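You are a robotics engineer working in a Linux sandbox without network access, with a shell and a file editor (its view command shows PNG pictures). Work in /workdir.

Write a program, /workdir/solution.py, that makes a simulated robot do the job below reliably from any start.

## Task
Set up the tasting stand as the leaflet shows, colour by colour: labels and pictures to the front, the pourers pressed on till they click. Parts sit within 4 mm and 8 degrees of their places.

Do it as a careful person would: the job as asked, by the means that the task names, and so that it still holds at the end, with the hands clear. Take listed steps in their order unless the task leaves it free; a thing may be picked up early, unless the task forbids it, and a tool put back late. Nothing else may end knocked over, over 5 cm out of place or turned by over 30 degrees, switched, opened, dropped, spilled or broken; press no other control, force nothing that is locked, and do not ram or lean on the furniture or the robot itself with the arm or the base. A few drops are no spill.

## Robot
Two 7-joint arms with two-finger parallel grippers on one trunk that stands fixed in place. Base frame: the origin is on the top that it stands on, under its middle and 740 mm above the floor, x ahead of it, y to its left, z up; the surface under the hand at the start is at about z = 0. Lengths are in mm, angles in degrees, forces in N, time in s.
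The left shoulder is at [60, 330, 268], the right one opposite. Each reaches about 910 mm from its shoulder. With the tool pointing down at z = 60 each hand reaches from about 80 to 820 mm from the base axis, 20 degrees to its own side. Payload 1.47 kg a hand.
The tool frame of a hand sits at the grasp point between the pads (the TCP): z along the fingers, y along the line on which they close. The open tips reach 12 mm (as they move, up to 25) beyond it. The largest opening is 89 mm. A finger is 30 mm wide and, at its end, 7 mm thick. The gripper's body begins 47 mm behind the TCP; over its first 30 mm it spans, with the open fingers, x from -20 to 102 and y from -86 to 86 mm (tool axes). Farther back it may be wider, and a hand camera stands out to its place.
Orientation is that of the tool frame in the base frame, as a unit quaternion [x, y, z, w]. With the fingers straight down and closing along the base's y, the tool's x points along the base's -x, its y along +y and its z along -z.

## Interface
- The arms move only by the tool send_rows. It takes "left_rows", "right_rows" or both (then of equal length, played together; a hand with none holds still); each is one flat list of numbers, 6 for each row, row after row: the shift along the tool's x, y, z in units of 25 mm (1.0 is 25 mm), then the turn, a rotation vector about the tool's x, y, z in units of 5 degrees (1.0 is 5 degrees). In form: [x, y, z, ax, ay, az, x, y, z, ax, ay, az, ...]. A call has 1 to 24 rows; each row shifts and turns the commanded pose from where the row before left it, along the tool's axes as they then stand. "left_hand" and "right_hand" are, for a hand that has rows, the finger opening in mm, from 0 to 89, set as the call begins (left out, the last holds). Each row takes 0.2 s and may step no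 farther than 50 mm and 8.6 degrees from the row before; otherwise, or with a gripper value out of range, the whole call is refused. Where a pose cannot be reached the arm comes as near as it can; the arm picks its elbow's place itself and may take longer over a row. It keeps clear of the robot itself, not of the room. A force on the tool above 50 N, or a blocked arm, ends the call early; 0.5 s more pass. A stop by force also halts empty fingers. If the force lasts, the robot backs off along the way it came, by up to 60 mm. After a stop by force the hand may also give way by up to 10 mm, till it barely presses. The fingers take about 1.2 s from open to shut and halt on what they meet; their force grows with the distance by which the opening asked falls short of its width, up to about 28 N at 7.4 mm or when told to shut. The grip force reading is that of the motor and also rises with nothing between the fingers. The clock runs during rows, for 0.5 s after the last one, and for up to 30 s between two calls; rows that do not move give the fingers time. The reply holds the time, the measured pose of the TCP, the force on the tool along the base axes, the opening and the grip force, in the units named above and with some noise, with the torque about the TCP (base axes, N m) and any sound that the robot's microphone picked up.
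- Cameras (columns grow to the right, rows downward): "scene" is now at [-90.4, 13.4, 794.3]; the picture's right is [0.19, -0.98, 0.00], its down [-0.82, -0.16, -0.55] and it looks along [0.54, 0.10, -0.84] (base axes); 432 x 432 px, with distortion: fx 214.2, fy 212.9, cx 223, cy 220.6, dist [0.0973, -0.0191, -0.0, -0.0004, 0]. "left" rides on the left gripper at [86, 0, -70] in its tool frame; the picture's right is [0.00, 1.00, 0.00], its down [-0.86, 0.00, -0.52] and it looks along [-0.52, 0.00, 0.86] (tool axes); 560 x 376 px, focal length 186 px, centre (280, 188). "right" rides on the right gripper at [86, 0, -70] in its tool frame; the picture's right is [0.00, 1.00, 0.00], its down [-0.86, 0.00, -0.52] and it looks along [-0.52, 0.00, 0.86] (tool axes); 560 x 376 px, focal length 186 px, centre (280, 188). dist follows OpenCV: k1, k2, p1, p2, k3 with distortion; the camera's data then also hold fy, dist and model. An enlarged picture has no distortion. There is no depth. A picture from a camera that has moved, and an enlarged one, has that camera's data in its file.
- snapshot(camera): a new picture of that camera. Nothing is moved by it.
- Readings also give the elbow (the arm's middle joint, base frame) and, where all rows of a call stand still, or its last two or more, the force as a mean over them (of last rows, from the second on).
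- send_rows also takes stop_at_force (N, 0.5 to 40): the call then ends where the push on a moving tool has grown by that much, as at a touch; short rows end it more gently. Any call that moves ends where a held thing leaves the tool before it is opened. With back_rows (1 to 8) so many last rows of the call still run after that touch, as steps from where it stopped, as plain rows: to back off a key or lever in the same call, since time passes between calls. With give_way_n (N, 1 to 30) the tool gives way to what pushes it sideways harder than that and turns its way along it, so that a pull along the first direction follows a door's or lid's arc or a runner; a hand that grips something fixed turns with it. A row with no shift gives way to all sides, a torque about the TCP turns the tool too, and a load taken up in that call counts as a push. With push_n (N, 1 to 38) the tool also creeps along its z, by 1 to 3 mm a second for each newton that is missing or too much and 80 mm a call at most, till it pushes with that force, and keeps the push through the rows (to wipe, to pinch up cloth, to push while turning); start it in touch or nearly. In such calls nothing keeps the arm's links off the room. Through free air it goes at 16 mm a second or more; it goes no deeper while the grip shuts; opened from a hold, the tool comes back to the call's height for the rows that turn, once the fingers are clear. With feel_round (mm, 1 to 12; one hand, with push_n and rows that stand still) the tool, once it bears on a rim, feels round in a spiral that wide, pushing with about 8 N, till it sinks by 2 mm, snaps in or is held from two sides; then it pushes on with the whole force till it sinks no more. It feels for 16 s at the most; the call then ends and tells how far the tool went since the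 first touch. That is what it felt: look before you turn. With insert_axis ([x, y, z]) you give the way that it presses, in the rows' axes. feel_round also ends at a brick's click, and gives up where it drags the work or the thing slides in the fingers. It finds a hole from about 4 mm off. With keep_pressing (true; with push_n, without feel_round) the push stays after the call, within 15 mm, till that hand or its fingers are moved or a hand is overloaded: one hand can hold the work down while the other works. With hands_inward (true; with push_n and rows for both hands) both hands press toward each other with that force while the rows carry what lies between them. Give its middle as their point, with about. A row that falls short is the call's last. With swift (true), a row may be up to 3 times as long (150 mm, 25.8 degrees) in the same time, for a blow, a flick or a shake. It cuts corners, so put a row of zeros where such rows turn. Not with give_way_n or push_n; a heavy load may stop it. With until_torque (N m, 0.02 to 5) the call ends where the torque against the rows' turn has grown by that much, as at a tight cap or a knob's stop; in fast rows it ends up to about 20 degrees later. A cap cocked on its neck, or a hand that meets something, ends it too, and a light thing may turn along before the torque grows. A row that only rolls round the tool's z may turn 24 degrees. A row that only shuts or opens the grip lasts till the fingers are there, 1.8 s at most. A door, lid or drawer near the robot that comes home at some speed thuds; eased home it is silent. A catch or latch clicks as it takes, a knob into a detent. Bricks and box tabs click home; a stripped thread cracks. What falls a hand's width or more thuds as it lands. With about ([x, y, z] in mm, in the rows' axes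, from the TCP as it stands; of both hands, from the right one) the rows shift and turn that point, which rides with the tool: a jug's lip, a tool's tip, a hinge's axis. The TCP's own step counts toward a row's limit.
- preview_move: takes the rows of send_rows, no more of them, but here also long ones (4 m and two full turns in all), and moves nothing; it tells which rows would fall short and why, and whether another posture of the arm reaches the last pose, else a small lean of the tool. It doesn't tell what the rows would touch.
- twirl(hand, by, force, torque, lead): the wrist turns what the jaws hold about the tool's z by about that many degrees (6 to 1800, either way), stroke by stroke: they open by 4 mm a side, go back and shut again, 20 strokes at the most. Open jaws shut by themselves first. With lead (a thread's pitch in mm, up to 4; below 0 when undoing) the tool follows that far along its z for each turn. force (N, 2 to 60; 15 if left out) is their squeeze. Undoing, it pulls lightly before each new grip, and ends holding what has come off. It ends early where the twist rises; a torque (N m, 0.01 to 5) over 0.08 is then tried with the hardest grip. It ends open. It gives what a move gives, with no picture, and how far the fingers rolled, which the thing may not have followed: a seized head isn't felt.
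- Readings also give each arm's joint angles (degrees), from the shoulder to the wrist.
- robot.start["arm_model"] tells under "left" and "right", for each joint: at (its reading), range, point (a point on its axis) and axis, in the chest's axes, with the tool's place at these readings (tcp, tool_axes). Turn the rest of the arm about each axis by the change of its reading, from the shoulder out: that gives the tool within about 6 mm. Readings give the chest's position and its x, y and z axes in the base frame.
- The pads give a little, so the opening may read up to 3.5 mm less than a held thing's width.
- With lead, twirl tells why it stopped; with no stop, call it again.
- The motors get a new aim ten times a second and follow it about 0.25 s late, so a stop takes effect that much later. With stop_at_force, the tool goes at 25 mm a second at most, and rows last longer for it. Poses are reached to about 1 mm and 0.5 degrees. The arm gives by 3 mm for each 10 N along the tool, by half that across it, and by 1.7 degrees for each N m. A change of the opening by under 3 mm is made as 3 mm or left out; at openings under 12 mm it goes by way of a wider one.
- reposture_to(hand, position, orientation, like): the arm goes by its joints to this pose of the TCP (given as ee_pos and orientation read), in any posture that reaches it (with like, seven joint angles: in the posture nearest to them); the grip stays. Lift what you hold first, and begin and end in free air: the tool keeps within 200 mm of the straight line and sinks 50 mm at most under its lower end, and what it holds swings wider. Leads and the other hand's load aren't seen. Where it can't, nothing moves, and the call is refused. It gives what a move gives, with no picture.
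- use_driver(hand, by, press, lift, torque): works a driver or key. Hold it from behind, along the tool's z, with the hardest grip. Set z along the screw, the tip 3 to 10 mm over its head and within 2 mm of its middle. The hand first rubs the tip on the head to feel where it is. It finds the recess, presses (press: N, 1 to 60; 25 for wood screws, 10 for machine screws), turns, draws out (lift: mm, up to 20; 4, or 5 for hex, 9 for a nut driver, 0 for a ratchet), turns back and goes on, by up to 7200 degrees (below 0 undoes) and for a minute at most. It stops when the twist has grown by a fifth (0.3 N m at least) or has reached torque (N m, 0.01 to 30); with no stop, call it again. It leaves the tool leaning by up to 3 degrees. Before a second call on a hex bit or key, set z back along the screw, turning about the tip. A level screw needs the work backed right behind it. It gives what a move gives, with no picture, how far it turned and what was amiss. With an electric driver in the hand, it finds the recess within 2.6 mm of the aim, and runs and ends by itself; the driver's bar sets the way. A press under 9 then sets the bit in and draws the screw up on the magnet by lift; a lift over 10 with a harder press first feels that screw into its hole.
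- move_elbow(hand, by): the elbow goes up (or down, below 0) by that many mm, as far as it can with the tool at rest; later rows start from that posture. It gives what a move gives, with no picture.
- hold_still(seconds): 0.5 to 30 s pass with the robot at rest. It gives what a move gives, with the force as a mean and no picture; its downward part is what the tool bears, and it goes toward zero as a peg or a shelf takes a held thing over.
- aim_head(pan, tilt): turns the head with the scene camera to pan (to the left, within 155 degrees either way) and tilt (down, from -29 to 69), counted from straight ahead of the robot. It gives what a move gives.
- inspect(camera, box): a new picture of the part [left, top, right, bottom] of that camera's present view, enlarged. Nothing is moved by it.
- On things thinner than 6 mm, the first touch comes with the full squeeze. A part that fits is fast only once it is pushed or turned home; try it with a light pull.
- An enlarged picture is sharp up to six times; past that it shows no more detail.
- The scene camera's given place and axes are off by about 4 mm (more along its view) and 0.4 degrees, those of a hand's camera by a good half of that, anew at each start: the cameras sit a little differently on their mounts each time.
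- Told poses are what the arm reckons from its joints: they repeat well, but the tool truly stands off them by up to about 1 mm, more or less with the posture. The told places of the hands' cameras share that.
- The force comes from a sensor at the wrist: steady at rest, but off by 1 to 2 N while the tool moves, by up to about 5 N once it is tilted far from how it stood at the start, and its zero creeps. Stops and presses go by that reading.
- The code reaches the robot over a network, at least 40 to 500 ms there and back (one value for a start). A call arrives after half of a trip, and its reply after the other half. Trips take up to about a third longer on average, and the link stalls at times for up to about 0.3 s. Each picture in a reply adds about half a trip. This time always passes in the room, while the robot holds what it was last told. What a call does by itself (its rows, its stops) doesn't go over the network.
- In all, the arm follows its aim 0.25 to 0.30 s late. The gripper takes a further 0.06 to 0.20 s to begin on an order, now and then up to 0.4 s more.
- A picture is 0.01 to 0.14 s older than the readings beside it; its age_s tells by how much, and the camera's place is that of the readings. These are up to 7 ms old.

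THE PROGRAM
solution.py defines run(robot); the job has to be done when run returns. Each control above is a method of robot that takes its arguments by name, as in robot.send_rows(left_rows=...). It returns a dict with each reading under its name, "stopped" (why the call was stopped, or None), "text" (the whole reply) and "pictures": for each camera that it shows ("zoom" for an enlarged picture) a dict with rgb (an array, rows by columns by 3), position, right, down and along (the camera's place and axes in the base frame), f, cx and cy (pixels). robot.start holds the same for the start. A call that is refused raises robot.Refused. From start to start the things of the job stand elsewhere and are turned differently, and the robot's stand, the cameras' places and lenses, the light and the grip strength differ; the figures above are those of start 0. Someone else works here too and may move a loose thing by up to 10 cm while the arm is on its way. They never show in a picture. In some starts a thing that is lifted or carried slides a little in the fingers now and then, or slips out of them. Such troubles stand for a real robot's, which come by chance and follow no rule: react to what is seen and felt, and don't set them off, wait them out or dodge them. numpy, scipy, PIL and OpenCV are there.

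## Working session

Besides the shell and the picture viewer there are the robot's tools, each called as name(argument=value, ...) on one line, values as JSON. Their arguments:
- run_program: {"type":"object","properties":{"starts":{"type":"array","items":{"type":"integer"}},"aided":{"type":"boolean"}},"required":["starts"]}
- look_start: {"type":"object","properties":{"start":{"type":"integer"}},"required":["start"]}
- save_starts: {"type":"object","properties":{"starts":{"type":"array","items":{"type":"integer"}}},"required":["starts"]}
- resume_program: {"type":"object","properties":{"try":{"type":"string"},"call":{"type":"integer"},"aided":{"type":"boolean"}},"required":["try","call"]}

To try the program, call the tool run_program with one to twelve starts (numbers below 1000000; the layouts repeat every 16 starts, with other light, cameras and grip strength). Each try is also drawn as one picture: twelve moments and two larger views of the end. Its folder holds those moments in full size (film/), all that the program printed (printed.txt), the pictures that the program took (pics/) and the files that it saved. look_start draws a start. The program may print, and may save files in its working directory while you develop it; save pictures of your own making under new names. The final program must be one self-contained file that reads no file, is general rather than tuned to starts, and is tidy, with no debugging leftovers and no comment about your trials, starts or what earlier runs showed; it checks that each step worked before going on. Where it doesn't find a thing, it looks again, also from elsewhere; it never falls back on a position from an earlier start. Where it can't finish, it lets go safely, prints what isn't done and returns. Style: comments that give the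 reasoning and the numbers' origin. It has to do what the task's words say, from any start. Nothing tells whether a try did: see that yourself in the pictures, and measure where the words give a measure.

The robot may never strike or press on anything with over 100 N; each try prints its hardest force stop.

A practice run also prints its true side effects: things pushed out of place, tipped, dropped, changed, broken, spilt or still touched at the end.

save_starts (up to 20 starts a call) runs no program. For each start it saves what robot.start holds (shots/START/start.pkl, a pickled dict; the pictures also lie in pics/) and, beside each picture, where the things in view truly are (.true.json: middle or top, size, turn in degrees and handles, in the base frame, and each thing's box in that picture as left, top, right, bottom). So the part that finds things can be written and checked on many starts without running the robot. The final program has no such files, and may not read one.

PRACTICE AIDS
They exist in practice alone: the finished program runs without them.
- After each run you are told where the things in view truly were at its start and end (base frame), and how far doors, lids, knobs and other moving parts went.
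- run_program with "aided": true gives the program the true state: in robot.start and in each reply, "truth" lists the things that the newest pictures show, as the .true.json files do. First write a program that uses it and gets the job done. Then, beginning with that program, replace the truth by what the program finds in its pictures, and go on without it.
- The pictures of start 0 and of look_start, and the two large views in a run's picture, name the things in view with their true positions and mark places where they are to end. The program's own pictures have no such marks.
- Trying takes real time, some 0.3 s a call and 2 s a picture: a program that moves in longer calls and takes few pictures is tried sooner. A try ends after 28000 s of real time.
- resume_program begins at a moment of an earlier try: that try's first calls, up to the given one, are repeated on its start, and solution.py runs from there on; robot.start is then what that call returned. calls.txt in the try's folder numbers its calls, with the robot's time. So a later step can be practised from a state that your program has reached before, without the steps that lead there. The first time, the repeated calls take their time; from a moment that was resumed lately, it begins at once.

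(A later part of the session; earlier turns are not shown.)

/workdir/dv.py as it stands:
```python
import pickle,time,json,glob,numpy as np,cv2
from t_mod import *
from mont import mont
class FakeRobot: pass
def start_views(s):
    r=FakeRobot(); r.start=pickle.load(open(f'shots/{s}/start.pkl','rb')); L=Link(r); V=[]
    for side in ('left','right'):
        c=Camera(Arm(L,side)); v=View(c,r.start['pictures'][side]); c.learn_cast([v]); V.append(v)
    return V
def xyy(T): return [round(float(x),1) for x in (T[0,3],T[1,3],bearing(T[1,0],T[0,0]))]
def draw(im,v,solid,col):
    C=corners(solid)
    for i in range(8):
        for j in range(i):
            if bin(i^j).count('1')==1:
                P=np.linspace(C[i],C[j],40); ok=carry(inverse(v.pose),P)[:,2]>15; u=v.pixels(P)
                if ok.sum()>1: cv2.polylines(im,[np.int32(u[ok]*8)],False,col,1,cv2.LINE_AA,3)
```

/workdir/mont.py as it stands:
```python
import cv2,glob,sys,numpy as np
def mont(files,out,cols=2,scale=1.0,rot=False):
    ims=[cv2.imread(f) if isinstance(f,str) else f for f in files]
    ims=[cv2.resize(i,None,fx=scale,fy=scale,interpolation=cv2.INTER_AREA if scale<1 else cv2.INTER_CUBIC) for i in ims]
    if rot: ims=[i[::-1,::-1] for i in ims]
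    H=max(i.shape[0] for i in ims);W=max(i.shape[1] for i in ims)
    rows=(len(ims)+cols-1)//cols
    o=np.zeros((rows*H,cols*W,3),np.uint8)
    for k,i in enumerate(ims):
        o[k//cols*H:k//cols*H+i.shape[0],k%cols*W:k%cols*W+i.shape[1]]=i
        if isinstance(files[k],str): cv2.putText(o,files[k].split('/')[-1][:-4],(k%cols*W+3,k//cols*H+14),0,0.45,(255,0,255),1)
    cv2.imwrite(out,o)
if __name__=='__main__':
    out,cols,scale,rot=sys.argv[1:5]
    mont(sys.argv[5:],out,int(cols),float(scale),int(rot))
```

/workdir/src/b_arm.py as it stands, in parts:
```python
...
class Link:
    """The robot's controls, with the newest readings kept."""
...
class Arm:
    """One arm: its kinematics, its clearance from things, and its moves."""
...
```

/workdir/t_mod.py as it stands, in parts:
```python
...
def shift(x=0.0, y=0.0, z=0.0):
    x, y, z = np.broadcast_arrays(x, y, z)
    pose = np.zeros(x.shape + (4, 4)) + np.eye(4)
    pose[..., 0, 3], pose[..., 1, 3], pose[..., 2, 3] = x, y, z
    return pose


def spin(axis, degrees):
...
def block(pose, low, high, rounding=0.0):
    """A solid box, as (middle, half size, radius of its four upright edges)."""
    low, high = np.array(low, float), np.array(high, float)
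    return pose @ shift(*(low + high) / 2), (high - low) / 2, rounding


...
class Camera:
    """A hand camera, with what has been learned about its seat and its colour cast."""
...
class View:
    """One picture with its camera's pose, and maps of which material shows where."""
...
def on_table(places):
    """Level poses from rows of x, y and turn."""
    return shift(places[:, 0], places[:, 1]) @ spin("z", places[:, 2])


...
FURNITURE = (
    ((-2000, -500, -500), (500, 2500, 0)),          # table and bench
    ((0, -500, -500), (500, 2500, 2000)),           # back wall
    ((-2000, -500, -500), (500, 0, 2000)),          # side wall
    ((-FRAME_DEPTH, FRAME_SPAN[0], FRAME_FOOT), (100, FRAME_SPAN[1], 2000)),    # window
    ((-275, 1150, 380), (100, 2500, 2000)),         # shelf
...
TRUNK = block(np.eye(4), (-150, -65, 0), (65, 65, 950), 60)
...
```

```bash
cd /workdir && head -42 runs/011_start2/log.txt | cut -c1-170; grep -c REFUSED runs/011_start2/log.txt; grep -o "dq [0-9]*" runs/011_start2/log.txt | awk '{printf $2" "}'; cat >> dv.py <<'E'
def load(run,tags=None,nums=None):
    V=[]; cams={}
    for f in sorted(glob.glob(f'runs/{run}/views/*.pkl')):
        n=int(f[-7:-4])
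        if nums is not None and n not in nums: continue
        d=pickle.load(open(f,'rb'))
        if tags and not any(t in d['tag'] for t in tags): continue
        r=FakeRobot(); r.start=d['readings']; arm=Arm(Link(r),d['side'])
        c=cams.setdefault(d['side'],Camera(arm)); c.arm=arm; c.cast=d['cast']; c.seat=d['seat']
        v=View(c,{**d['picture'],'rgb':cv2.imdecode(d['picture']['rgb'],1)}); v.tag=d['tag']; v.truth=d['truth']; v.number=n; v.side=d['side']; v.arm=arm; V.append(v)
    return V
def true_part(t):
    n=t['name']; cls={'bottle':Bottle,'cup':Cup,'pourer':Pourer,'tile':Tile}.get(n.split()[-1])
    if cls: return cls(n.split()[0],shift(*t['centre'])@spin('z',t['yaw'])@spin('y',t.get('tilt',0) or 0)@shift(z=-cls.height/2))
def flat(t): return shift(*t['centre'][:2])@spin('z',t['yaw'])
def bgr(v): return v.rgb[...,::-1].copy()
E
python3 - <<'E'
from dv import *
V=load('011_start2',['room','survey'])
room=on_table(np.array([[964.4,-367.7,33.3]]))[0]
ims=[]
for v in V[2:]:
    im=bgr(v); im[...,1][v.seen==0]=120
    draw(im,v,block(room,*FURNITURE[3]),(0,0,255)); draw(im,v,block(room,(-800,0,-1),(0,1200,0)),(0,255,255)); ims.append(cv2.resize(im,(560,376),interpolation=cv2.INTER_AREA))
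mont(ims,'v/m.png',3,1)
E
```

```text
view 1 room
view 2 room
1 2.7 reposture_to left [480.1, 86.3, 597.9] F [0.2, 0.2, 0.0] w 88.7 0.0 [35, 8, -6, 48, 1, 105, -91] dq 6 
2 9.2 reposture_to right [492.1, -244.5, 449.1] F [0.1, 1.5, -1.0] w 88.7 0.0 [3, -33, -1, 128, 30, 51, 134] dq 2 
view 3 room
4 11.9 reposture_to right [429.9, -395.9, 718.7] F [0.1, -0.2, -0.7] w 88.7 0.0 [-7, -8, -2, 48, 0, 105, 90] dq 3 
5 14.6 reposture_to left [361.0, 60.1, 444.3] F [0.1, 0.0, 0.3] w 88.7 0.0 [51, -14, 12, 104, -38, 95, -83] dq 1 
view 4 room
7 20.1 reposture_to left [319.4, 139.0, 268.6] F [0.0, -0.3, -0.2] w 88.7 0.0 [7, -13, 34, 120, -5, 93, 139] dq 0 
8 21.8 reposture_to left [185.0, 228.9, 306.1] F [0.2, -0.2, 0.1] w 88.7 0.0 [33, -56, 15, 145, -4, 101, 134] dq 0 
view 5 survey
14 26.6 reposture_to left [117.9, 192.4, 325.8] F [0.4, 0.0, -0.2] w 88.7 0.0 [32, -83, 10, 151, 16, 101, -30] dq 0 
15 28.7 reposture_to left [54.2, 158.8, 312.5] F [0.2, 0.1, 0.0] w 88.7 0.2 [36, -74, 15, 148, 28, 107, -99] dq 1 
view 6 survey
21 30.4 reposture_to left [72.1, 169.3, 328.0] F [0.0, 0.0, 0.0] w 88.7 0.0 [39, -76, 13, 147, 22, 105, -100] dq 0 
22 32.8 reposture_to left [276.3, 91.1, 307.7] F [-0.1, 0.0, 0.2] w 88.7 0.1 [27, -48, 16, 147, 14, 63, -22] dq 0 
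view 7 survey
28 35.2 reposture_to left [378.4, 174.4, 220.8] F [0.5, 0.3, -0.1] w 88.7 0.1 [-2, -19, 26, 134, 7, 69, -41] dq 0 
29 37.3 reposture_to left [207.4, -132.1, 310.6] F [0.1, 0.1, 0.0] w 88.7 0.2 [57, -11, 14, 119, 4, 56, -18] dq 0 
view 8 survey
35 40.3 reposture_to left [481.4, 88.3, 598.1] F [-0.3, 0.5, 0.4] w 88.7 0.0 [33, 8, -5, 48, 1, 105, -19] dq 5 
36 42.5 reposture_to right [460.6, -387.9, 312.8] F [0.0, 0.2, 0.0] w 88.7 0.0 [-8, -6, 4, 109, -7, 88, 144] dq 2 
view 9 survey
42 46.0 reposture_to right [524.9, -234.2, 306.2] F [0.5, -0.4, -0.2] w 88.7 0.0 [4, -14, 10, 124, -10, 53, 46] dq 0 
view 10 survey
48 48.8 reposture_to right [317.8, -106.4, 157.9] F [0.0, 1.0, -0.2] w 88.7 0.1 [10, -15, 21, 144, 24, 60, 110] dq 2 
view 11 stand
50 53.8 reposture_to right [286.3, -111.8, 161.7] F [0.3, -0.1, -0.2] w 88.7 0.1 [40, -29, 11, 157, -9, 49, -98] dq 1 
view 12 stand
52 55.9 reposture_to right [291.7, -150.8, 155.7] F [-0.3, 0.9, -0.2] w 88.7 0.0 [35, -29, -2, 156, 9, 55, -45] dq 0 
view 13 stand
54 59.7 reposture_to right [398.3, -440.1, 117.1] F [0.0, 0.9, -0.2] w 88.7 0.0 [-1, -17, -24, 157, 17, 32, 101] dq 1 
view 14 yellow tile 387 -449
56 64.5 reposture_to right [389.5, -462.6, 116.5] F [0.0, -0.5, -0.2] w 88.7 0.0 [-14, -16, -2, 156, -30, 35, -92] dq 2 
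view 15 yellow tile 387 -449
58 69.5 reposture_to right [370.6, -384.0, 111.5] F [-0.4, 1.2, 0.0] w 88.7 0.0 [-18, -16, -4, 156, 28, 47, 113] dq 2 
view 16 green tile 342 -371
60 75.0 reposture_to right [373.5, -366.1, 112.9] F [-0.1, -0.5, -0.3] w 88.7 0.1 [1, -17, 4, 156, -29, 47, -113] dq 3 
view 17 green tile 342 -371
62 80.5 reposture_to right [553.6, -274.2, 124.5] F [-0.2, 1.4, 0.0] w 88.7 0.1 [4, 14, -6, 119, 30, 52, 119] dq 0 
view 18 black pourer 524 -266
64 86.1 reposture_to right [550.4, -250.0, 124.2] F [0.1, -0.8, -0.5] w 88.7 0.0 [9, 14, 8, 119, -30, 53, -118] dq 3 
0
6 2 3 1 0 0 0 1 0 0 0 0 5 2 0 2 1 0 1 2 2 3 0 3 0 0 6 1 5 3 6 4 0 2 1 0 0 1 2 1 0 1 1 1 0 1 2 1 0 1 
```

View /workdir/v/m.png

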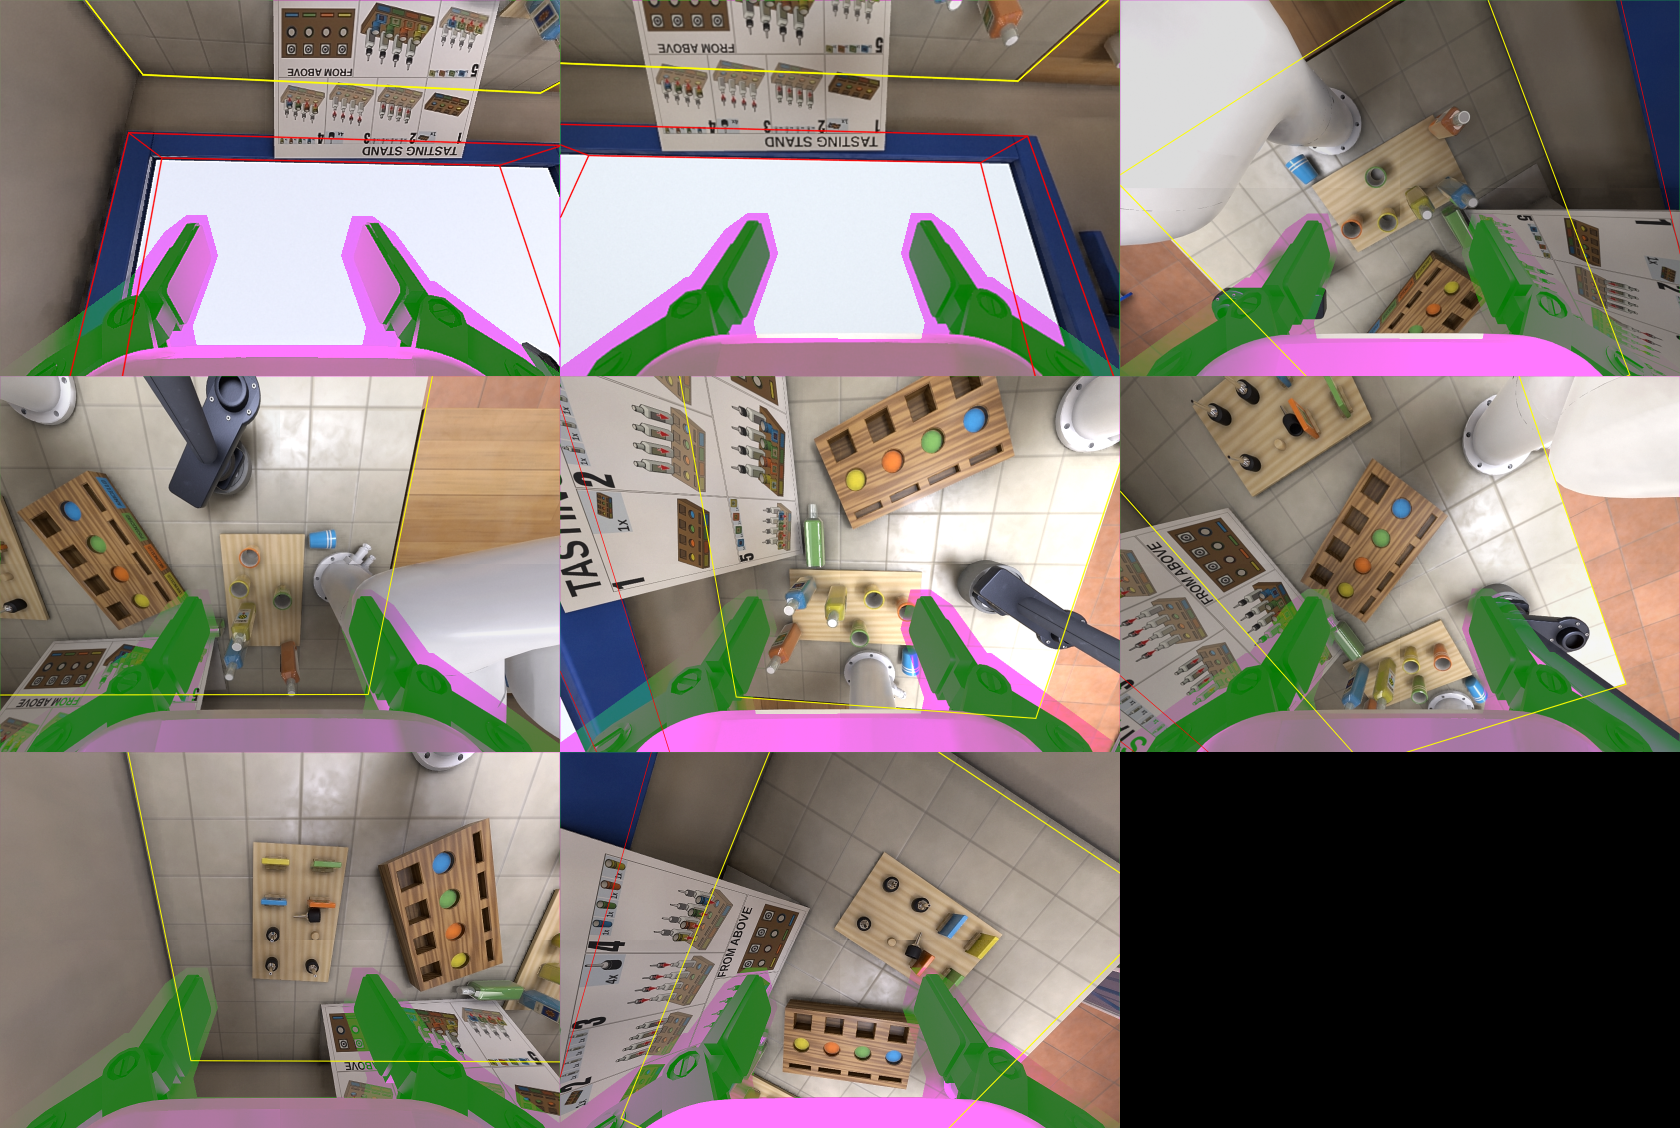

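run_program(starts=[0,3,5,6,9,10,15], aided=true)

```text
start 0: the program ran to its end; ended at 158 s after 99 calls; force stops 0; side effects: none; picture: runs/012_start0/film.png
truly, at the start (base frame, mm): tasting stand middle [419.0, 130.0, 19.0], turned -84.0 degrees; yellow sample bottle middle [661.0, 396.0, 18.0], turned -10.0 degrees; yellow liqueur cup middle [513.0, 414.0, 34.0], turned -30.0 degrees; yellow picture tile middle [218.0, -237.0, 30.0], turned -88.0 degrees; orange sample bottle middle [556.0, 580.0, 18.0], turned 99.0 degrees; orange liqueur cup middle [357.0, 333.0, 34.0], turned 146.0 degrees; orange picture tile middle [284.0, -144.0, 30.0], turned -88.0 degrees; green sample bottle middle [429.0, 333.0, 72.0], turned -125.0 degrees; green liqueur cup middle [422.0, 398.0, 34.0], turned 176.0 degrees; green picture tile middle [214.0, -147.0, 30.0], turned -88.0 degrees; blue sample bottle middle [653.0, 346.0, 18.0], turned -5.0 degrees; blue liqueur cup middle [325.0, 435.0, 34.0], turned 76.0 degrees; blue picture tile middle [287.0, -234.0, 30.0], turned -88.0 degrees; black pourer middle [424.0, -138.0, 36.0], turned -88.0 degrees; black pourer middle [427.0, -228.0, 36.0], turned -88.0 degrees; black pourer middle [354.0, -141.0, 36.0], turned -88.0 degrees
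truly, at the end (base frame, mm): tasting stand middle [419.0, 130.0, 19.0], turned -84.0 degrees; yellow sample bottle middle [661.0, 396.0, 18.0], turned -10.0 degrees; yellow liqueur cup middle [513.0, 414.0, 34.0], turned -30.0 degrees; yellow picture tile middle [218.0, -237.0, 30.0], turned -88.0 degrees; orange sample bottle middle [556.0, 580.0, 18.0], turned 99.0 degrees; orange liqueur cup middle [357.0, 333.0, 34.0], turned 146.0 degrees; orange picture tile middle [284.0, -144.0, 30.0], turned -88.0 degrees; green sample bottle middle [429.0, 333.0, 72.0], turned -125.0 degrees; green liqueur cup middle [422.0, 398.0, 34.0], turned 176.0 degrees; green picture tile middle [214.0, -147.0, 30.0], turned -88.0 degrees; blue sample bottle middle [653.0, 346.0, 18.0], turned -5.0 degrees; blue liqueur cup middle [325.0, 435.0, 34.0], turned 76.0 degrees; blue picture tile middle [287.0, -234.0, 30.0], turned -88.0 degrees; black pourer middle [424.0, -138.0, 36.0], turned -88.0 degrees; black pourer middle [427.0, -228.0, 36.0], turned -88.0 degrees; black pourer middle [354.0, -141.0, 36.0], turned -88.0 degrees
leaflet [638.0, 86.6, -93.3] 12871
room [709.1, -495.7, -4.4] 15616
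room [717.2, -490.2, -2.4] 26916
15 parts 40.7
the left arm has no clear way
the left arm has no clear way
157.9 7.733425114

start 3: the program ran to its end; ended at 239 s after 124 calls; force stops 0; side effects: none; picture: runs/012_start3/film.png
truly, at the start (base frame, mm): tasting stand middle [336.0, 45.0, 19.0], turned -78.0 degrees; yellow sample bottle middle [356.0, 526.0, 18.0], turned 175.0 degrees; yellow liqueur cup middle [362.0, 361.0, 34.0], turned -147.0 degrees; yellow picture tile middle [216.0, -267.0, 30.0], turned -108.0 degrees; orange sample bottle middle [563.0, 417.0, 72.0], turned 33.0 degrees; orange liqueur cup middle [241.0, 337.0, 18.0], turned 85.0 degrees; orange picture tile middle [311.0, -203.0, 30.0], turned -108.0 degrees; green sample bottle middle [468.0, 304.0, 72.0], turned -91.0 degrees; green liqueur cup middle [396.0, 431.0, 34.0], turned -88.0 degrees; green picture tile middle [245.0, -181.0, 30.0], turned -108.0 degrees; blue sample bottle middle [665.0, 271.0, 18.0], turned 169.0 degrees; blue liqueur cup middle [342.0, 263.0, 34.0], turned 11.0 degrees; blue picture tile middle [283.0, -289.0, 30.0], turned -108.0 degrees; black pourer middle [444.0, -248.0, 36.0], turned -108.0 degrees; black pourer middle [415.0, -333.0, 36.0], turned -108.0 degrees; black pourer middle [398.0, -238.0, 23.0], turned 45.0 degrees
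truly, at the end (base frame, mm): tasting stand middle [336.0, 45.0, 19.0], turned -78.0 degrees; yellow liqueur cup middle [362.0, 361.0, 34.0], turned -147.0 degrees; yellow picture tile middle [216.0, -267.0, 30.0], turned -108.0 degrees; orange sample bottle middle [563.0, 417.0, 72.0], turned 33.0 degrees; orange liqueur cup middle [241.0, 337.0, 18.0], turned 85.0 degrees; orange picture tile middle [311.0, -203.0, 30.0], turned -108.0 degrees; green sample bottle middle [468.0, 304.0, 72.0], turned -91.0 degrees; green liqueur cup middle [396.0, 431.0, 34.0], turned -88.0 degrees; green picture tile middle [245.0, -181.0, 30.0], turned -108.0 degrees; blue sample bottle middle [665.0, 271.0, 18.0], turned 169.0 degrees; blue liqueur cup middle [342.0, 263.0, 34.0], turned 11.0 degrees; blue picture tile middle [283.0, -289.0, 30.0], turned -108.0 degrees; black pourer middle [444.0, -248.0, 36.0], turned -108.0 degrees; black pourer middle [415.0, -333.0, 36.0], turned -108.0 degrees; black pourer middle [398.0, -238.0, 23.0], turned 45.0 degrees; black pourer middle [349.0, -311.0, 36.0], turned -108.0 degrees
leaflet [632.1, 16.4, -93.6] 13176
room [692.8, -586.1, -6.5] 20469
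room [703.1, -543.9, -5.0] 37638
15 parts 43.2
238.4 5.963335563

start 5: the program ran to its end; ended at 234 s after 126 calls; force stops 0; side effects: none; picture: runs/012_start5/film.png
truly, at the start (base frame, mm): tasting stand middle [315.0, 91.0, 19.0], turned 34.0 degrees; yellow sample bottle middle [637.0, 452.0, 18.0], turned -4.0 degrees; yellow liqueur cup middle [376.0, 359.0, 34.0], turned 52.0 degrees; orange sample bottle middle [351.0, 244.0, 46.0], turned 6.0 degrees; orange picture tile middle [292.0, -194.0, 30.0], turned -96.0 degrees; green sample bottle middle [533.0, 368.0, 72.0], turned -170.0 degrees; green liqueur cup middle [367.0, 450.0, 34.0], turned 29.0 degrees; blue sample bottle middle [483.0, 201.0, 18.0], turned 95.0 degrees; blue liqueur cup middle [219.0, 451.0, 18.0], turned -38.0 degrees; blue picture tile middle [283.0, -283.0, 30.0], turned -96.0 degrees; black pourer middle [432.0, -207.0, 36.0], turned -96.0 degrees; black pourer middle [423.0, -297.0, 36.0], turned -96.0 degrees; black pourer middle [349.0, -220.0, 23.0], turned -48.0 degrees; black pourer middle [353.0, -290.0, 36.0], turned -96.0 degrees; leaflet middle [618.0, 51.0, 133.0], turned -93.0 degrees; pourer board middle [328.0, -242.0, 10.0], turned -96.0 degrees
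truly, at the end (base frame, mm): tasting stand middle [315.0, 91.0, 19.0], turned 34.0 degrees; yellow sample bottle middle [637.0, 452.0, 18.0], turned -4.0 degrees; yellow picture tile middle [214.0, -276.0, 30.0], turned -96.0 degrees; orange sample bottle middle [351.0, 244.0, 46.0], turned 6.0 degrees; orange liqueur cup middle [205.0, 314.0, 18.0], turned 81.0 degrees; orange picture tile middle [292.0, -194.0, 30.0], turned -96.0 degrees; green sample bottle middle [533.0, 368.0, 72.0], turned -170.0 degrees; green liqueur cup middle [367.0, 450.0, 34.0], turned 29.0 degrees; green picture tile middle [223.0, -187.0, 30.0], turned -96.0 degrees; blue sample bottle middle [483.0, 201.0, 18.0], turned 95.0 degrees; blue liqueur cup middle [219.0, 451.0, 18.0], turned -38.0 degrees; blue picture tile middle [283.0, -283.0, 30.0], turned -96.0 degrees; black pourer middle [432.0, -207.0, 36.0], turned -96.0 degrees; black pourer middle [423.0, -297.0, 36.0], turned -96.0 degrees; black pourer middle [349.0, -220.0, 23.0], turned -48.0 degrees; black pourer middle [353.0, -290.0, 36.0], turned -96.0 degrees
leaflet [619.9, 53.2, -93.2] 11299
room [707.4, -523.5, -3.2] 28822
room [712.4, -524.7, -1.5] 38648
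16 parts 37.0
233.6 6.135406257

start 6: the program ran to its end; ended at 275 s after 139 calls; force stops 0; side effects: none; picture: runs/012_start6/film.png
truly, at the start (base frame, mm): tasting stand middle [261.0, 117.0, 19.0], turned -65.0 degrees; yellow sample bottle middle [319.0, 469.0, 72.0], turned -85.0 degrees; yellow liqueur cup middle [265.0, 332.0, 34.0], turned -158.0 degrees; yellow picture tile middle [165.0, -227.0, 30.0], turned -94.0 degrees; orange sample bottle middle [373.0, 616.0, 18.0], turned -77.0 degrees; orange liqueur cup middle [203.0, 357.0, 34.0], turned -3.0 degrees; orange picture tile middle [241.0, -143.0, 30.0], turned -94.0 degrees; green sample bottle middle [336.0, 364.0, 72.0], turned -86.0 degrees; green liqueur cup middle [372.0, 470.0, 34.0], turned -174.0 degrees; green picture tile middle [172.0, -138.0, 30.0], turned -94.0 degrees; blue sample bottle middle [522.0, 411.0, 18.0], turned -85.0 degrees; blue picture tile middle [235.0, -232.0, 30.0], turned -94.0 degrees; black pourer middle [364.0, -170.0, 23.0], turned 135.0 degrees; black pourer middle [375.0, -243.0, 36.0], turned -94.0 degrees; black pourer middle [294.0, -163.0, 23.0], turned -43.0 degrees; black pourer middle [305.0, -238.0, 36.0], turned -94.0 degrees
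truly, at the end (base frame, mm): tasting stand middle [261.0, 117.0, 19.0], turned -65.0 degrees; yellow sample bottle middle [319.0, 469.0, 72.0], turned -85.0 degrees; yellow liqueur cup middle [265.0, 332.0, 34.0], turned -158.0 degrees; yellow picture tile middle [165.0, -227.0, 30.0], turned -94.0 degrees; orange liqueur cup middle [203.0, 357.0, 34.0], turned -3.0 degrees; orange picture tile middle [241.0, -143.0, 30.0], turned -94.0 degrees; green sample bottle middle [336.0, 364.0, 72.0], turned -86.0 degrees; green picture tile middle [172.0, -138.0, 30.0], turned -94.0 degrees; blue sample bottle middle [522.0, 411.0, 18.0], turned -85.0 degrees; blue liqueur cup middle [95.0, 429.0, 18.0], turned 99.0 degrees; blue picture tile middle [235.0, -232.0, 30.0], turned -94.0 degrees; black pourer middle [364.0, -170.0, 23.0], turned 135.0 degrees; black pourer middle [375.0, -243.0, 36.0], turned -94.0 degrees; black pourer middle [294.0, -163.0, 23.0], turned -43.0 degrees; black pourer middle [305.0, -238.0, 36.0], turned -94.0 degrees; bottle board middle [293.0, 421.0, 5.0], turned -85.0 degrees
leaflet [552.0, 75.5, -82.4] 12242
the right arm was stopped: stopped (right hand): the arm was blocked (forearm on something outside); the commanded pose is now the measured one
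room [694.7, -439.9, 3.2] 12877
room [696.9, -430.2, 5.2] 32907
16 parts 50.2
274.5 7.62642841

start 9: the program ran to its end; ended at 177 s after 115 calls; force stops 0; side effects: none; picture: runs/012_start9/film.png
truly, at the start (base frame, mm): tasting stand middle [372.0, 2.0, 19.0], turned 87.0 degrees; yellow sample bottle middle [684.0, 290.0, 18.0], turned -97.0 degrees; yellow liqueur cup middle [489.0, 376.0, 34.0], turned -9.0 degrees; yellow picture tile middle [164.0, -273.0, 30.0], turned -101.0 degrees; orange sample bottle middle [611.0, 450.0, 18.0], turned -111.0 degrees; orange liqueur cup middle [313.0, 191.0, 18.0], turned 172.0 degrees; orange picture tile middle [249.0, -198.0, 30.0], turned -101.0 degrees; green sample bottle middle [507.0, 306.0, 72.0], turned -46.0 degrees; green liqueur cup middle [424.0, 378.0, 34.0], turned -135.0 degrees; green picture tile middle [181.0, -184.0, 30.0], turned -101.0 degrees; blue sample bottle middle [513.0, 118.0, 18.0], turned -5.0 degrees; blue liqueur cup middle [414.0, 238.0, 34.0], turned -122.0 degrees; blue picture tile middle [232.0, -286.0, 30.0], turned -101.0 degrees; black pourer middle [387.0, -224.0, 36.0], turned -101.0 degrees; black pourer middle [370.0, -312.0, 36.0], turned -101.0 degrees; black pourer middle [303.0, -186.0, 23.0], turned -2.0 degrees
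truly, at the end (base frame, mm): tasting stand middle [372.0, 2.0, 19.0], turned 87.0 degrees; yellow sample bottle middle [684.0, 290.0, 18.0], turned -97.0 degrees; yellow liqueur cup middle [489.0, 376.0, 34.0], turned -9.0 degrees; yellow picture tile middle [164.0, -273.0, 30.0], turned -101.0 degrees; orange liqueur cup middle [313.0, 191.0, 18.0], turned 172.0 degrees; orange picture tile middle [249.0, -198.0, 30.0], turned -101.0 degrees; green sample bottle middle [507.0, 306.0, 72.0], turned -46.0 degrees; green liqueur cup middle [424.0, 378.0, 34.0], turned -135.0 degrees; green picture tile middle [181.0, -184.0, 30.0], turned -101.0 degrees; blue sample bottle middle [513.0, 118.0, 18.0], turned -5.0 degrees; blue liqueur cup middle [414.0, 238.0, 34.0], turned -122.0 degrees; blue picture tile middle [232.0, -286.0, 30.0], turned -101.0 degrees; black pourer middle [387.0, -224.0, 36.0], turned -101.0 degrees; black pourer middle [370.0, -312.0, 36.0], turned -101.0 degrees; black pourer middle [303.0, -186.0, 23.0], turned -2.0 degrees; black pourer middle [301.0, -299.0, 36.0], turned -101.0 degrees
leaflet [603.6, -100.1, -102.1] 12506
room [582.8, -631.4, -16.3] 21259
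room [590.7, -626.2, -11.5] 35050
15 parts 36.6
177.0 6.133535073

start 10: the program ran to its end; ended at 204 s after 113 calls; force stops 0; side effects: none; picture: runs/012_start10/film.png
truly, at the start (base frame, mm): tasting stand middle [331.0, -96.0, 19.0], turned -70.0 degrees; yellow sample bottle middle [136.0, 54.0, 72.0], turned -85.0 degrees; yellow liqueur cup middle [235.0, 52.0, 18.0], turned 36.0 degrees; yellow picture tile middle [393.0, -469.0, 30.0], turned -55.0 degrees; orange sample bottle middle [291.0, 258.0, 72.0], turned -3.0 degrees; orange picture tile middle [398.0, -355.0, 30.0], turned -55.0 degrees; green sample bottle middle [242.0, 410.0, 18.0], turned -159.0 degrees; green picture tile middle [341.0, -396.0, 30.0], turned -55.0 degrees; blue sample bottle middle [202.0, 246.0, 72.0], turned -61.0 degrees; blue liqueur cup middle [264.0, 181.0, 34.0], turned 105.0 degrees; blue picture tile middle [450.0, -429.0, 30.0], turned -55.0 degrees; black pourer middle [512.0, -275.0, 36.0], turned -55.0 degrees; black pourer middle [564.0, -348.0, 36.0], turned -55.0 degrees; black pourer middle [452.0, -357.0, 20.0], turned -108.0 degrees; black pourer middle [507.0, -389.0, 36.0], turned -55.0 degrees; pourer board middle [457.0, -369.0, 10.0], turned -55.0 degrees
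truly, at the end (base frame, mm): tasting stand middle [331.0, -96.0, 19.0], turned -70.0 degrees; yellow sample bottle middle [136.0, 54.0, 72.0], turned -85.0 degrees; yellow liqueur cup middle [235.0, 52.0, 18.0], turned 36.0 degrees; yellow picture tile middle [393.0, -469.0, 30.0], turned -55.0 degrees; orange sample bottle middle [291.0, 258.0, 72.0], turned -3.0 degrees; orange liqueur cup middle [113.0, 118.0, 34.0], turned 164.0 degrees; orange picture tile middle [398.0, -355.0, 30.0], turned -55.0 degrees; green sample bottle middle [242.0, 410.0, 18.0], turned -159.0 degrees; green liqueur cup middle [155.0, 213.0, 34.0], turned -60.0 degrees; green picture tile middle [341.0, -396.0, 30.0], turned -55.0 degrees; blue sample bottle middle [202.0, 246.0, 72.0], turned -61.0 degrees; blue liqueur cup middle [264.0, 181.0, 34.0], turned 105.0 degrees; blue picture tile middle [450.0, -429.0, 30.0], turned -55.0 degrees; black pourer middle [512.0, -275.0, 36.0], turned -55.0 degrees; black pourer middle [564.0, -348.0, 36.0], turned -55.0 degrees; black pourer middle [452.0, -357.0, 20.0], turned -108.0 degrees
leaflet [566.8, 22.4, -57.5] 15908
room [973.9, -426.8, 29.8] 20604
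room [930.7, -411.5, 29.6] 40170
16 parts 42.1
203.7 5.599424418

start 15: the program ran to its end; ended at 170 s after 99 calls; force stops 0; side effects: none; picture: runs/012_start15/film.png
truly, at the start (base frame, mm): tasting stand middle [358.0, 118.0, 19.0], turned -88.0 degrees; yellow sample bottle middle [434.0, 448.0, 72.0], turned 118.0 degrees; yellow liqueur cup middle [346.0, 367.0, 34.0], turned -88.0 degrees; yellow picture tile middle [241.0, -199.0, 30.0], turned -85.0 degrees; orange sample bottle middle [410.0, 276.0, 53.0], turned -90.0 degrees; orange liqueur cup middle [273.0, 400.0, 34.0], turned -147.0 degrees; orange picture tile middle [303.0, -103.0, 30.0], turned -85.0 degrees; green sample bottle middle [448.0, 589.0, 18.0], turned -174.0 degrees; green liqueur cup middle [329.0, 470.0, 34.0], turned -66.0 degrees; green picture tile middle [234.0, -109.0, 30.0], turned -85.0 degrees; blue sample bottle middle [614.0, 368.0, 18.0], turned -3.0 degrees; blue liqueur cup middle [241.0, 477.0, 34.0], turned 56.0 degrees; blue picture tile middle [311.0, -193.0, 30.0], turned -85.0 degrees; black pourer middle [443.0, -91.0, 36.0], turned -85.0 degrees; black pourer middle [451.0, -181.0, 36.0], turned -85.0 degrees; black pourer middle [373.0, -97.0, 36.0], turned -85.0 degrees
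truly, at the end (base frame, mm): tasting stand middle [358.0, 118.0, 19.0], turned -88.0 degrees; yellow sample bottle middle [434.0, 448.0, 72.0], turned 118.0 degrees; yellow liqueur cup middle [346.0, 367.0, 34.0], turned -88.0 degrees; yellow picture tile middle [241.0, -199.0, 30.0], turned -85.0 degrees; orange sample bottle middle [410.0, 276.0, 53.0], turned -90.0 degrees; orange liqueur cup middle [273.0, 400.0, 34.0], turned -147.0 degrees; orange picture tile middle [303.0, -103.0, 30.0], turned -85.0 degrees; green sample bottle middle [448.0, 589.0, 18.0], turned -174.0 degrees; green liqueur cup middle [329.0, 470.0, 34.0], turned -66.0 degrees; green picture tile middle [234.0, -109.0, 30.0], turned -85.0 degrees; blue sample bottle middle [614.0, 368.0, 18.0], turned -3.0 degrees; blue picture tile middle [311.0, -193.0, 30.0], turned -85.0 degrees; black pourer middle [443.0, -91.0, 36.0], turned -85.0 degrees; black pourer middle [451.0, -181.0, 36.0], turned -85.0 degrees; black pourer middle [373.0, -97.0, 36.0], turned -85.0 degrees; black pourer middle [381.0, -187.0, 36.0], turned -85.0 degrees
leaflet [621.1, 98.4, -86.0] 12278
room [734.4, -477.9, -3.1] 19667
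room [739.5, -471.9, 2.0] 32265
15 parts 38.5
the left arm has no clear way
the left arm has no clear way
the left arm has no clear way
stand no camera can be brought to look there
the left arm has no clear way
the left arm has no clear way
the left arm has no clear way
stand no camera can be brought to look there
the left arm has no clear way
the left arm has no clear way
the left arm has no clear way
stand no camera can be brought to look there
170.1 15.774932976
```

```bash
cd /workdir && python3 - <<'E'
from dv import *
ims=[]
for r in ('012_start5','012_start9','012_start15'):
  V=load(r,['bottle'])
  for v in V: ims.append(bgr(v))
mont(ims[:24],'v/m.png',4,0.75)
E
```

```text
(no output)
```

View /workdir/v/m.png

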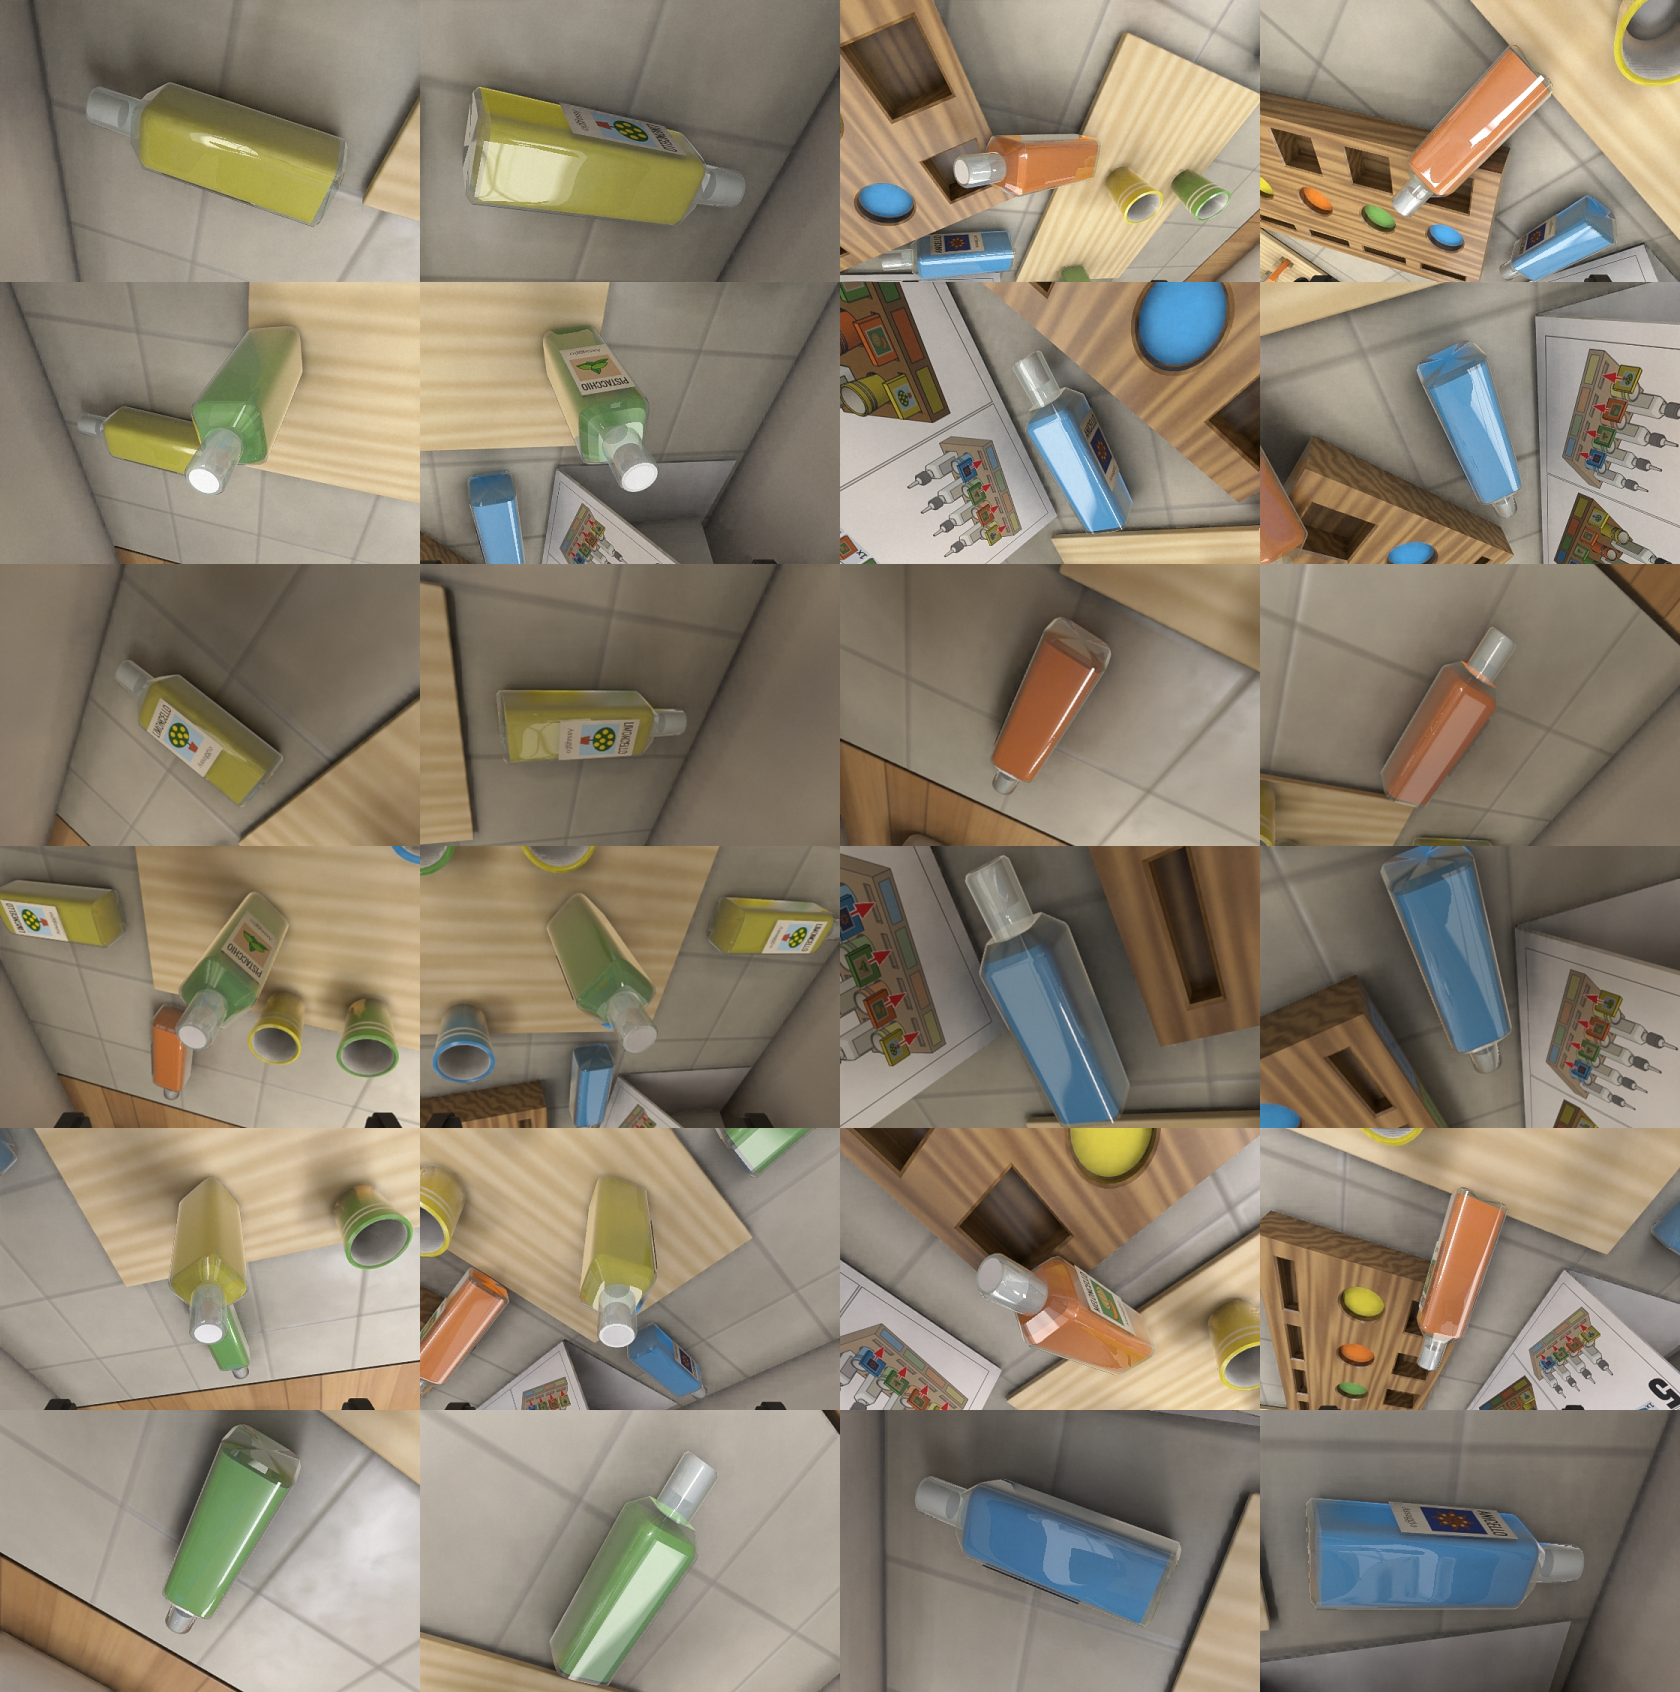

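```bash
cd /workdir && head -9 runs/012_start6/log.txt | cut -c1-200; grep -n -B4 -A3 "stand" runs/012_start15/log.txt | head -0; grep -n "reposture" runs/012_start15/log.txt | sed -n 26,36p | cut -c1-170; python3 - <<'E'
from dv import *
print(pickle.load(open('shots/6/start.pkl','rb'))['right_joint angles'])
V=load('012_start6',['survey']); print(V[-1].truth.get('bottle board'))
ims=[]
for r,n in(('012_start6',[6,8,9]),('012_start10',[6,7,8]),('012_start15',[6,8,9])):
  for v in load(r,nums=n):
    im=bgr(v); draw(im,v,TRUNK,(0,0,255)); ims.append(cv2.resize(im,(560,376),interpolation=cv2.INTER_AREA))
mont(ims,'v/m.png',3,1)
E
```

```text
view 1 room
view 2 room
1 1.9 reposture_to left [445.6, 244.6, 608.9] F [0.1, 0.0, -0.1] w 88.8 0.1 [12, -12, -1, 69, 1, 102, -108] dq 3 
2 4.0 reposture_to left [430.3, 394.4, 718.5] F [-0.2, -0.4, -0.2] w 88.8 0.1 [-9, -8, 0, 49, 0, 104, -90] dq 1 
3 9.3 reposture_to right [388.3, -259.1, 395.0] F [-0.2, -0.4, 0.6] w 88.8 0.1 [-7, -60, 15, 148, 14, 52, -39] dq 106 stopped (right hand): the arm was blocked (forearm on something outside); the comm
4 11.1 reposture_to right [397.0, -277.0, 461.0] F [-0.2, -0.3, 0.4] w 88.8 0.0 [-11, -58, 15, 139, 10, 55, -78] dq 0 
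5 13.0 reposture_to right [404.5, -223.9, 435.1] F [-0.5, -0.2, 0.4] w 88.8 0.0 [1, -50, 11, 136, 10, 58, -127] dq 1 
6 14.3 reposture_to right [406.0, -181.6, 476.6] F [-0.6, -0.3, 0.5] w 88.8 0.0 [12, -45, 7, 129, 8, 58, -146] dq 1 
view 3 room
44:66 100.0 reposture_to right [536.2, -157.5, 448.7] F [-0.3, 0.3, -0.4] w 88.8 0.1 [28, -8, -2, 97, -14, 72, -91] dq 1 
45:67 101.8 reposture_to right [430.0, -265.2, 719.6] F [-0.1, 0.3, -0.1] w 88.8 0.0 [12, -8, -1, 48, -1, 105, -90] dq 2 
46:68 105.3 reposture_to left [519.2, 214.1, 466.4] F [0.5, 0.0, -0.1] w 88.8 0.0 [9, -13, 7, 97, -5, 76, -4] dq 3 
47:69 108.0 reposture_to left [357.5, 118.1, 162.6] F [0.4, 0.1, -0.4] w 88.8 0.0 [22, -18, 19, 148, -9, 47, -99] dq 0 
49:71 112.7 reposture_to left [358.3, 118.7, 162.1] F [0.4, -0.1, -0.4] w 88.8 0.1 [30, -17, 0, 147, 17, 48, 93] dq 0 
51:73 115.6 reposture_to left [332.4, 136.8, 158.1] F [0.5, -0.1, -0.3] w 88.8 0.0 [28, -23, 7, 152, 4, 49, -3] dq 0 
53:75 118.4 reposture_to left [430.3, 434.3, 200.7] F [0.0, -0.2, 0.3] w 88.8 0.0 [8, -20, -15, 143, -28, 53, -92] dq 2 
55:77 123.2 reposture_to left [422.7, 457.7, 200.7] F [0.2, -0.1, 0.0] w 88.8 0.2 [-16, -19, -11, 144, 17, 50, 101] dq 2 
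57:79 128.2 reposture_to left [401.1, 264.7, 181.3] F [0.5, 0.1, -0.4] w 88.8 0.2 [11, -26, 8, 152, -18, 48, -99] dq 2 
59:81 133.1 reposture_to left [405.0, 289.8, 181.3] F [0.4, 0.1, -0.1] w 88.8 0.1 [8, -26, -9, 152, 17, 48, 99] dq 1 
61:83 137.9 reposture_to left [303.0, 409.3, 120.9] F [0.3, -0.1, -0.4] w 88.8 0.0 [5, -26, -8, 160, -26, 60, -95] dq 2 
[-57.2, -26.6, 42.1, 124.8, 18.1, 76.2, 157.3]
None
```

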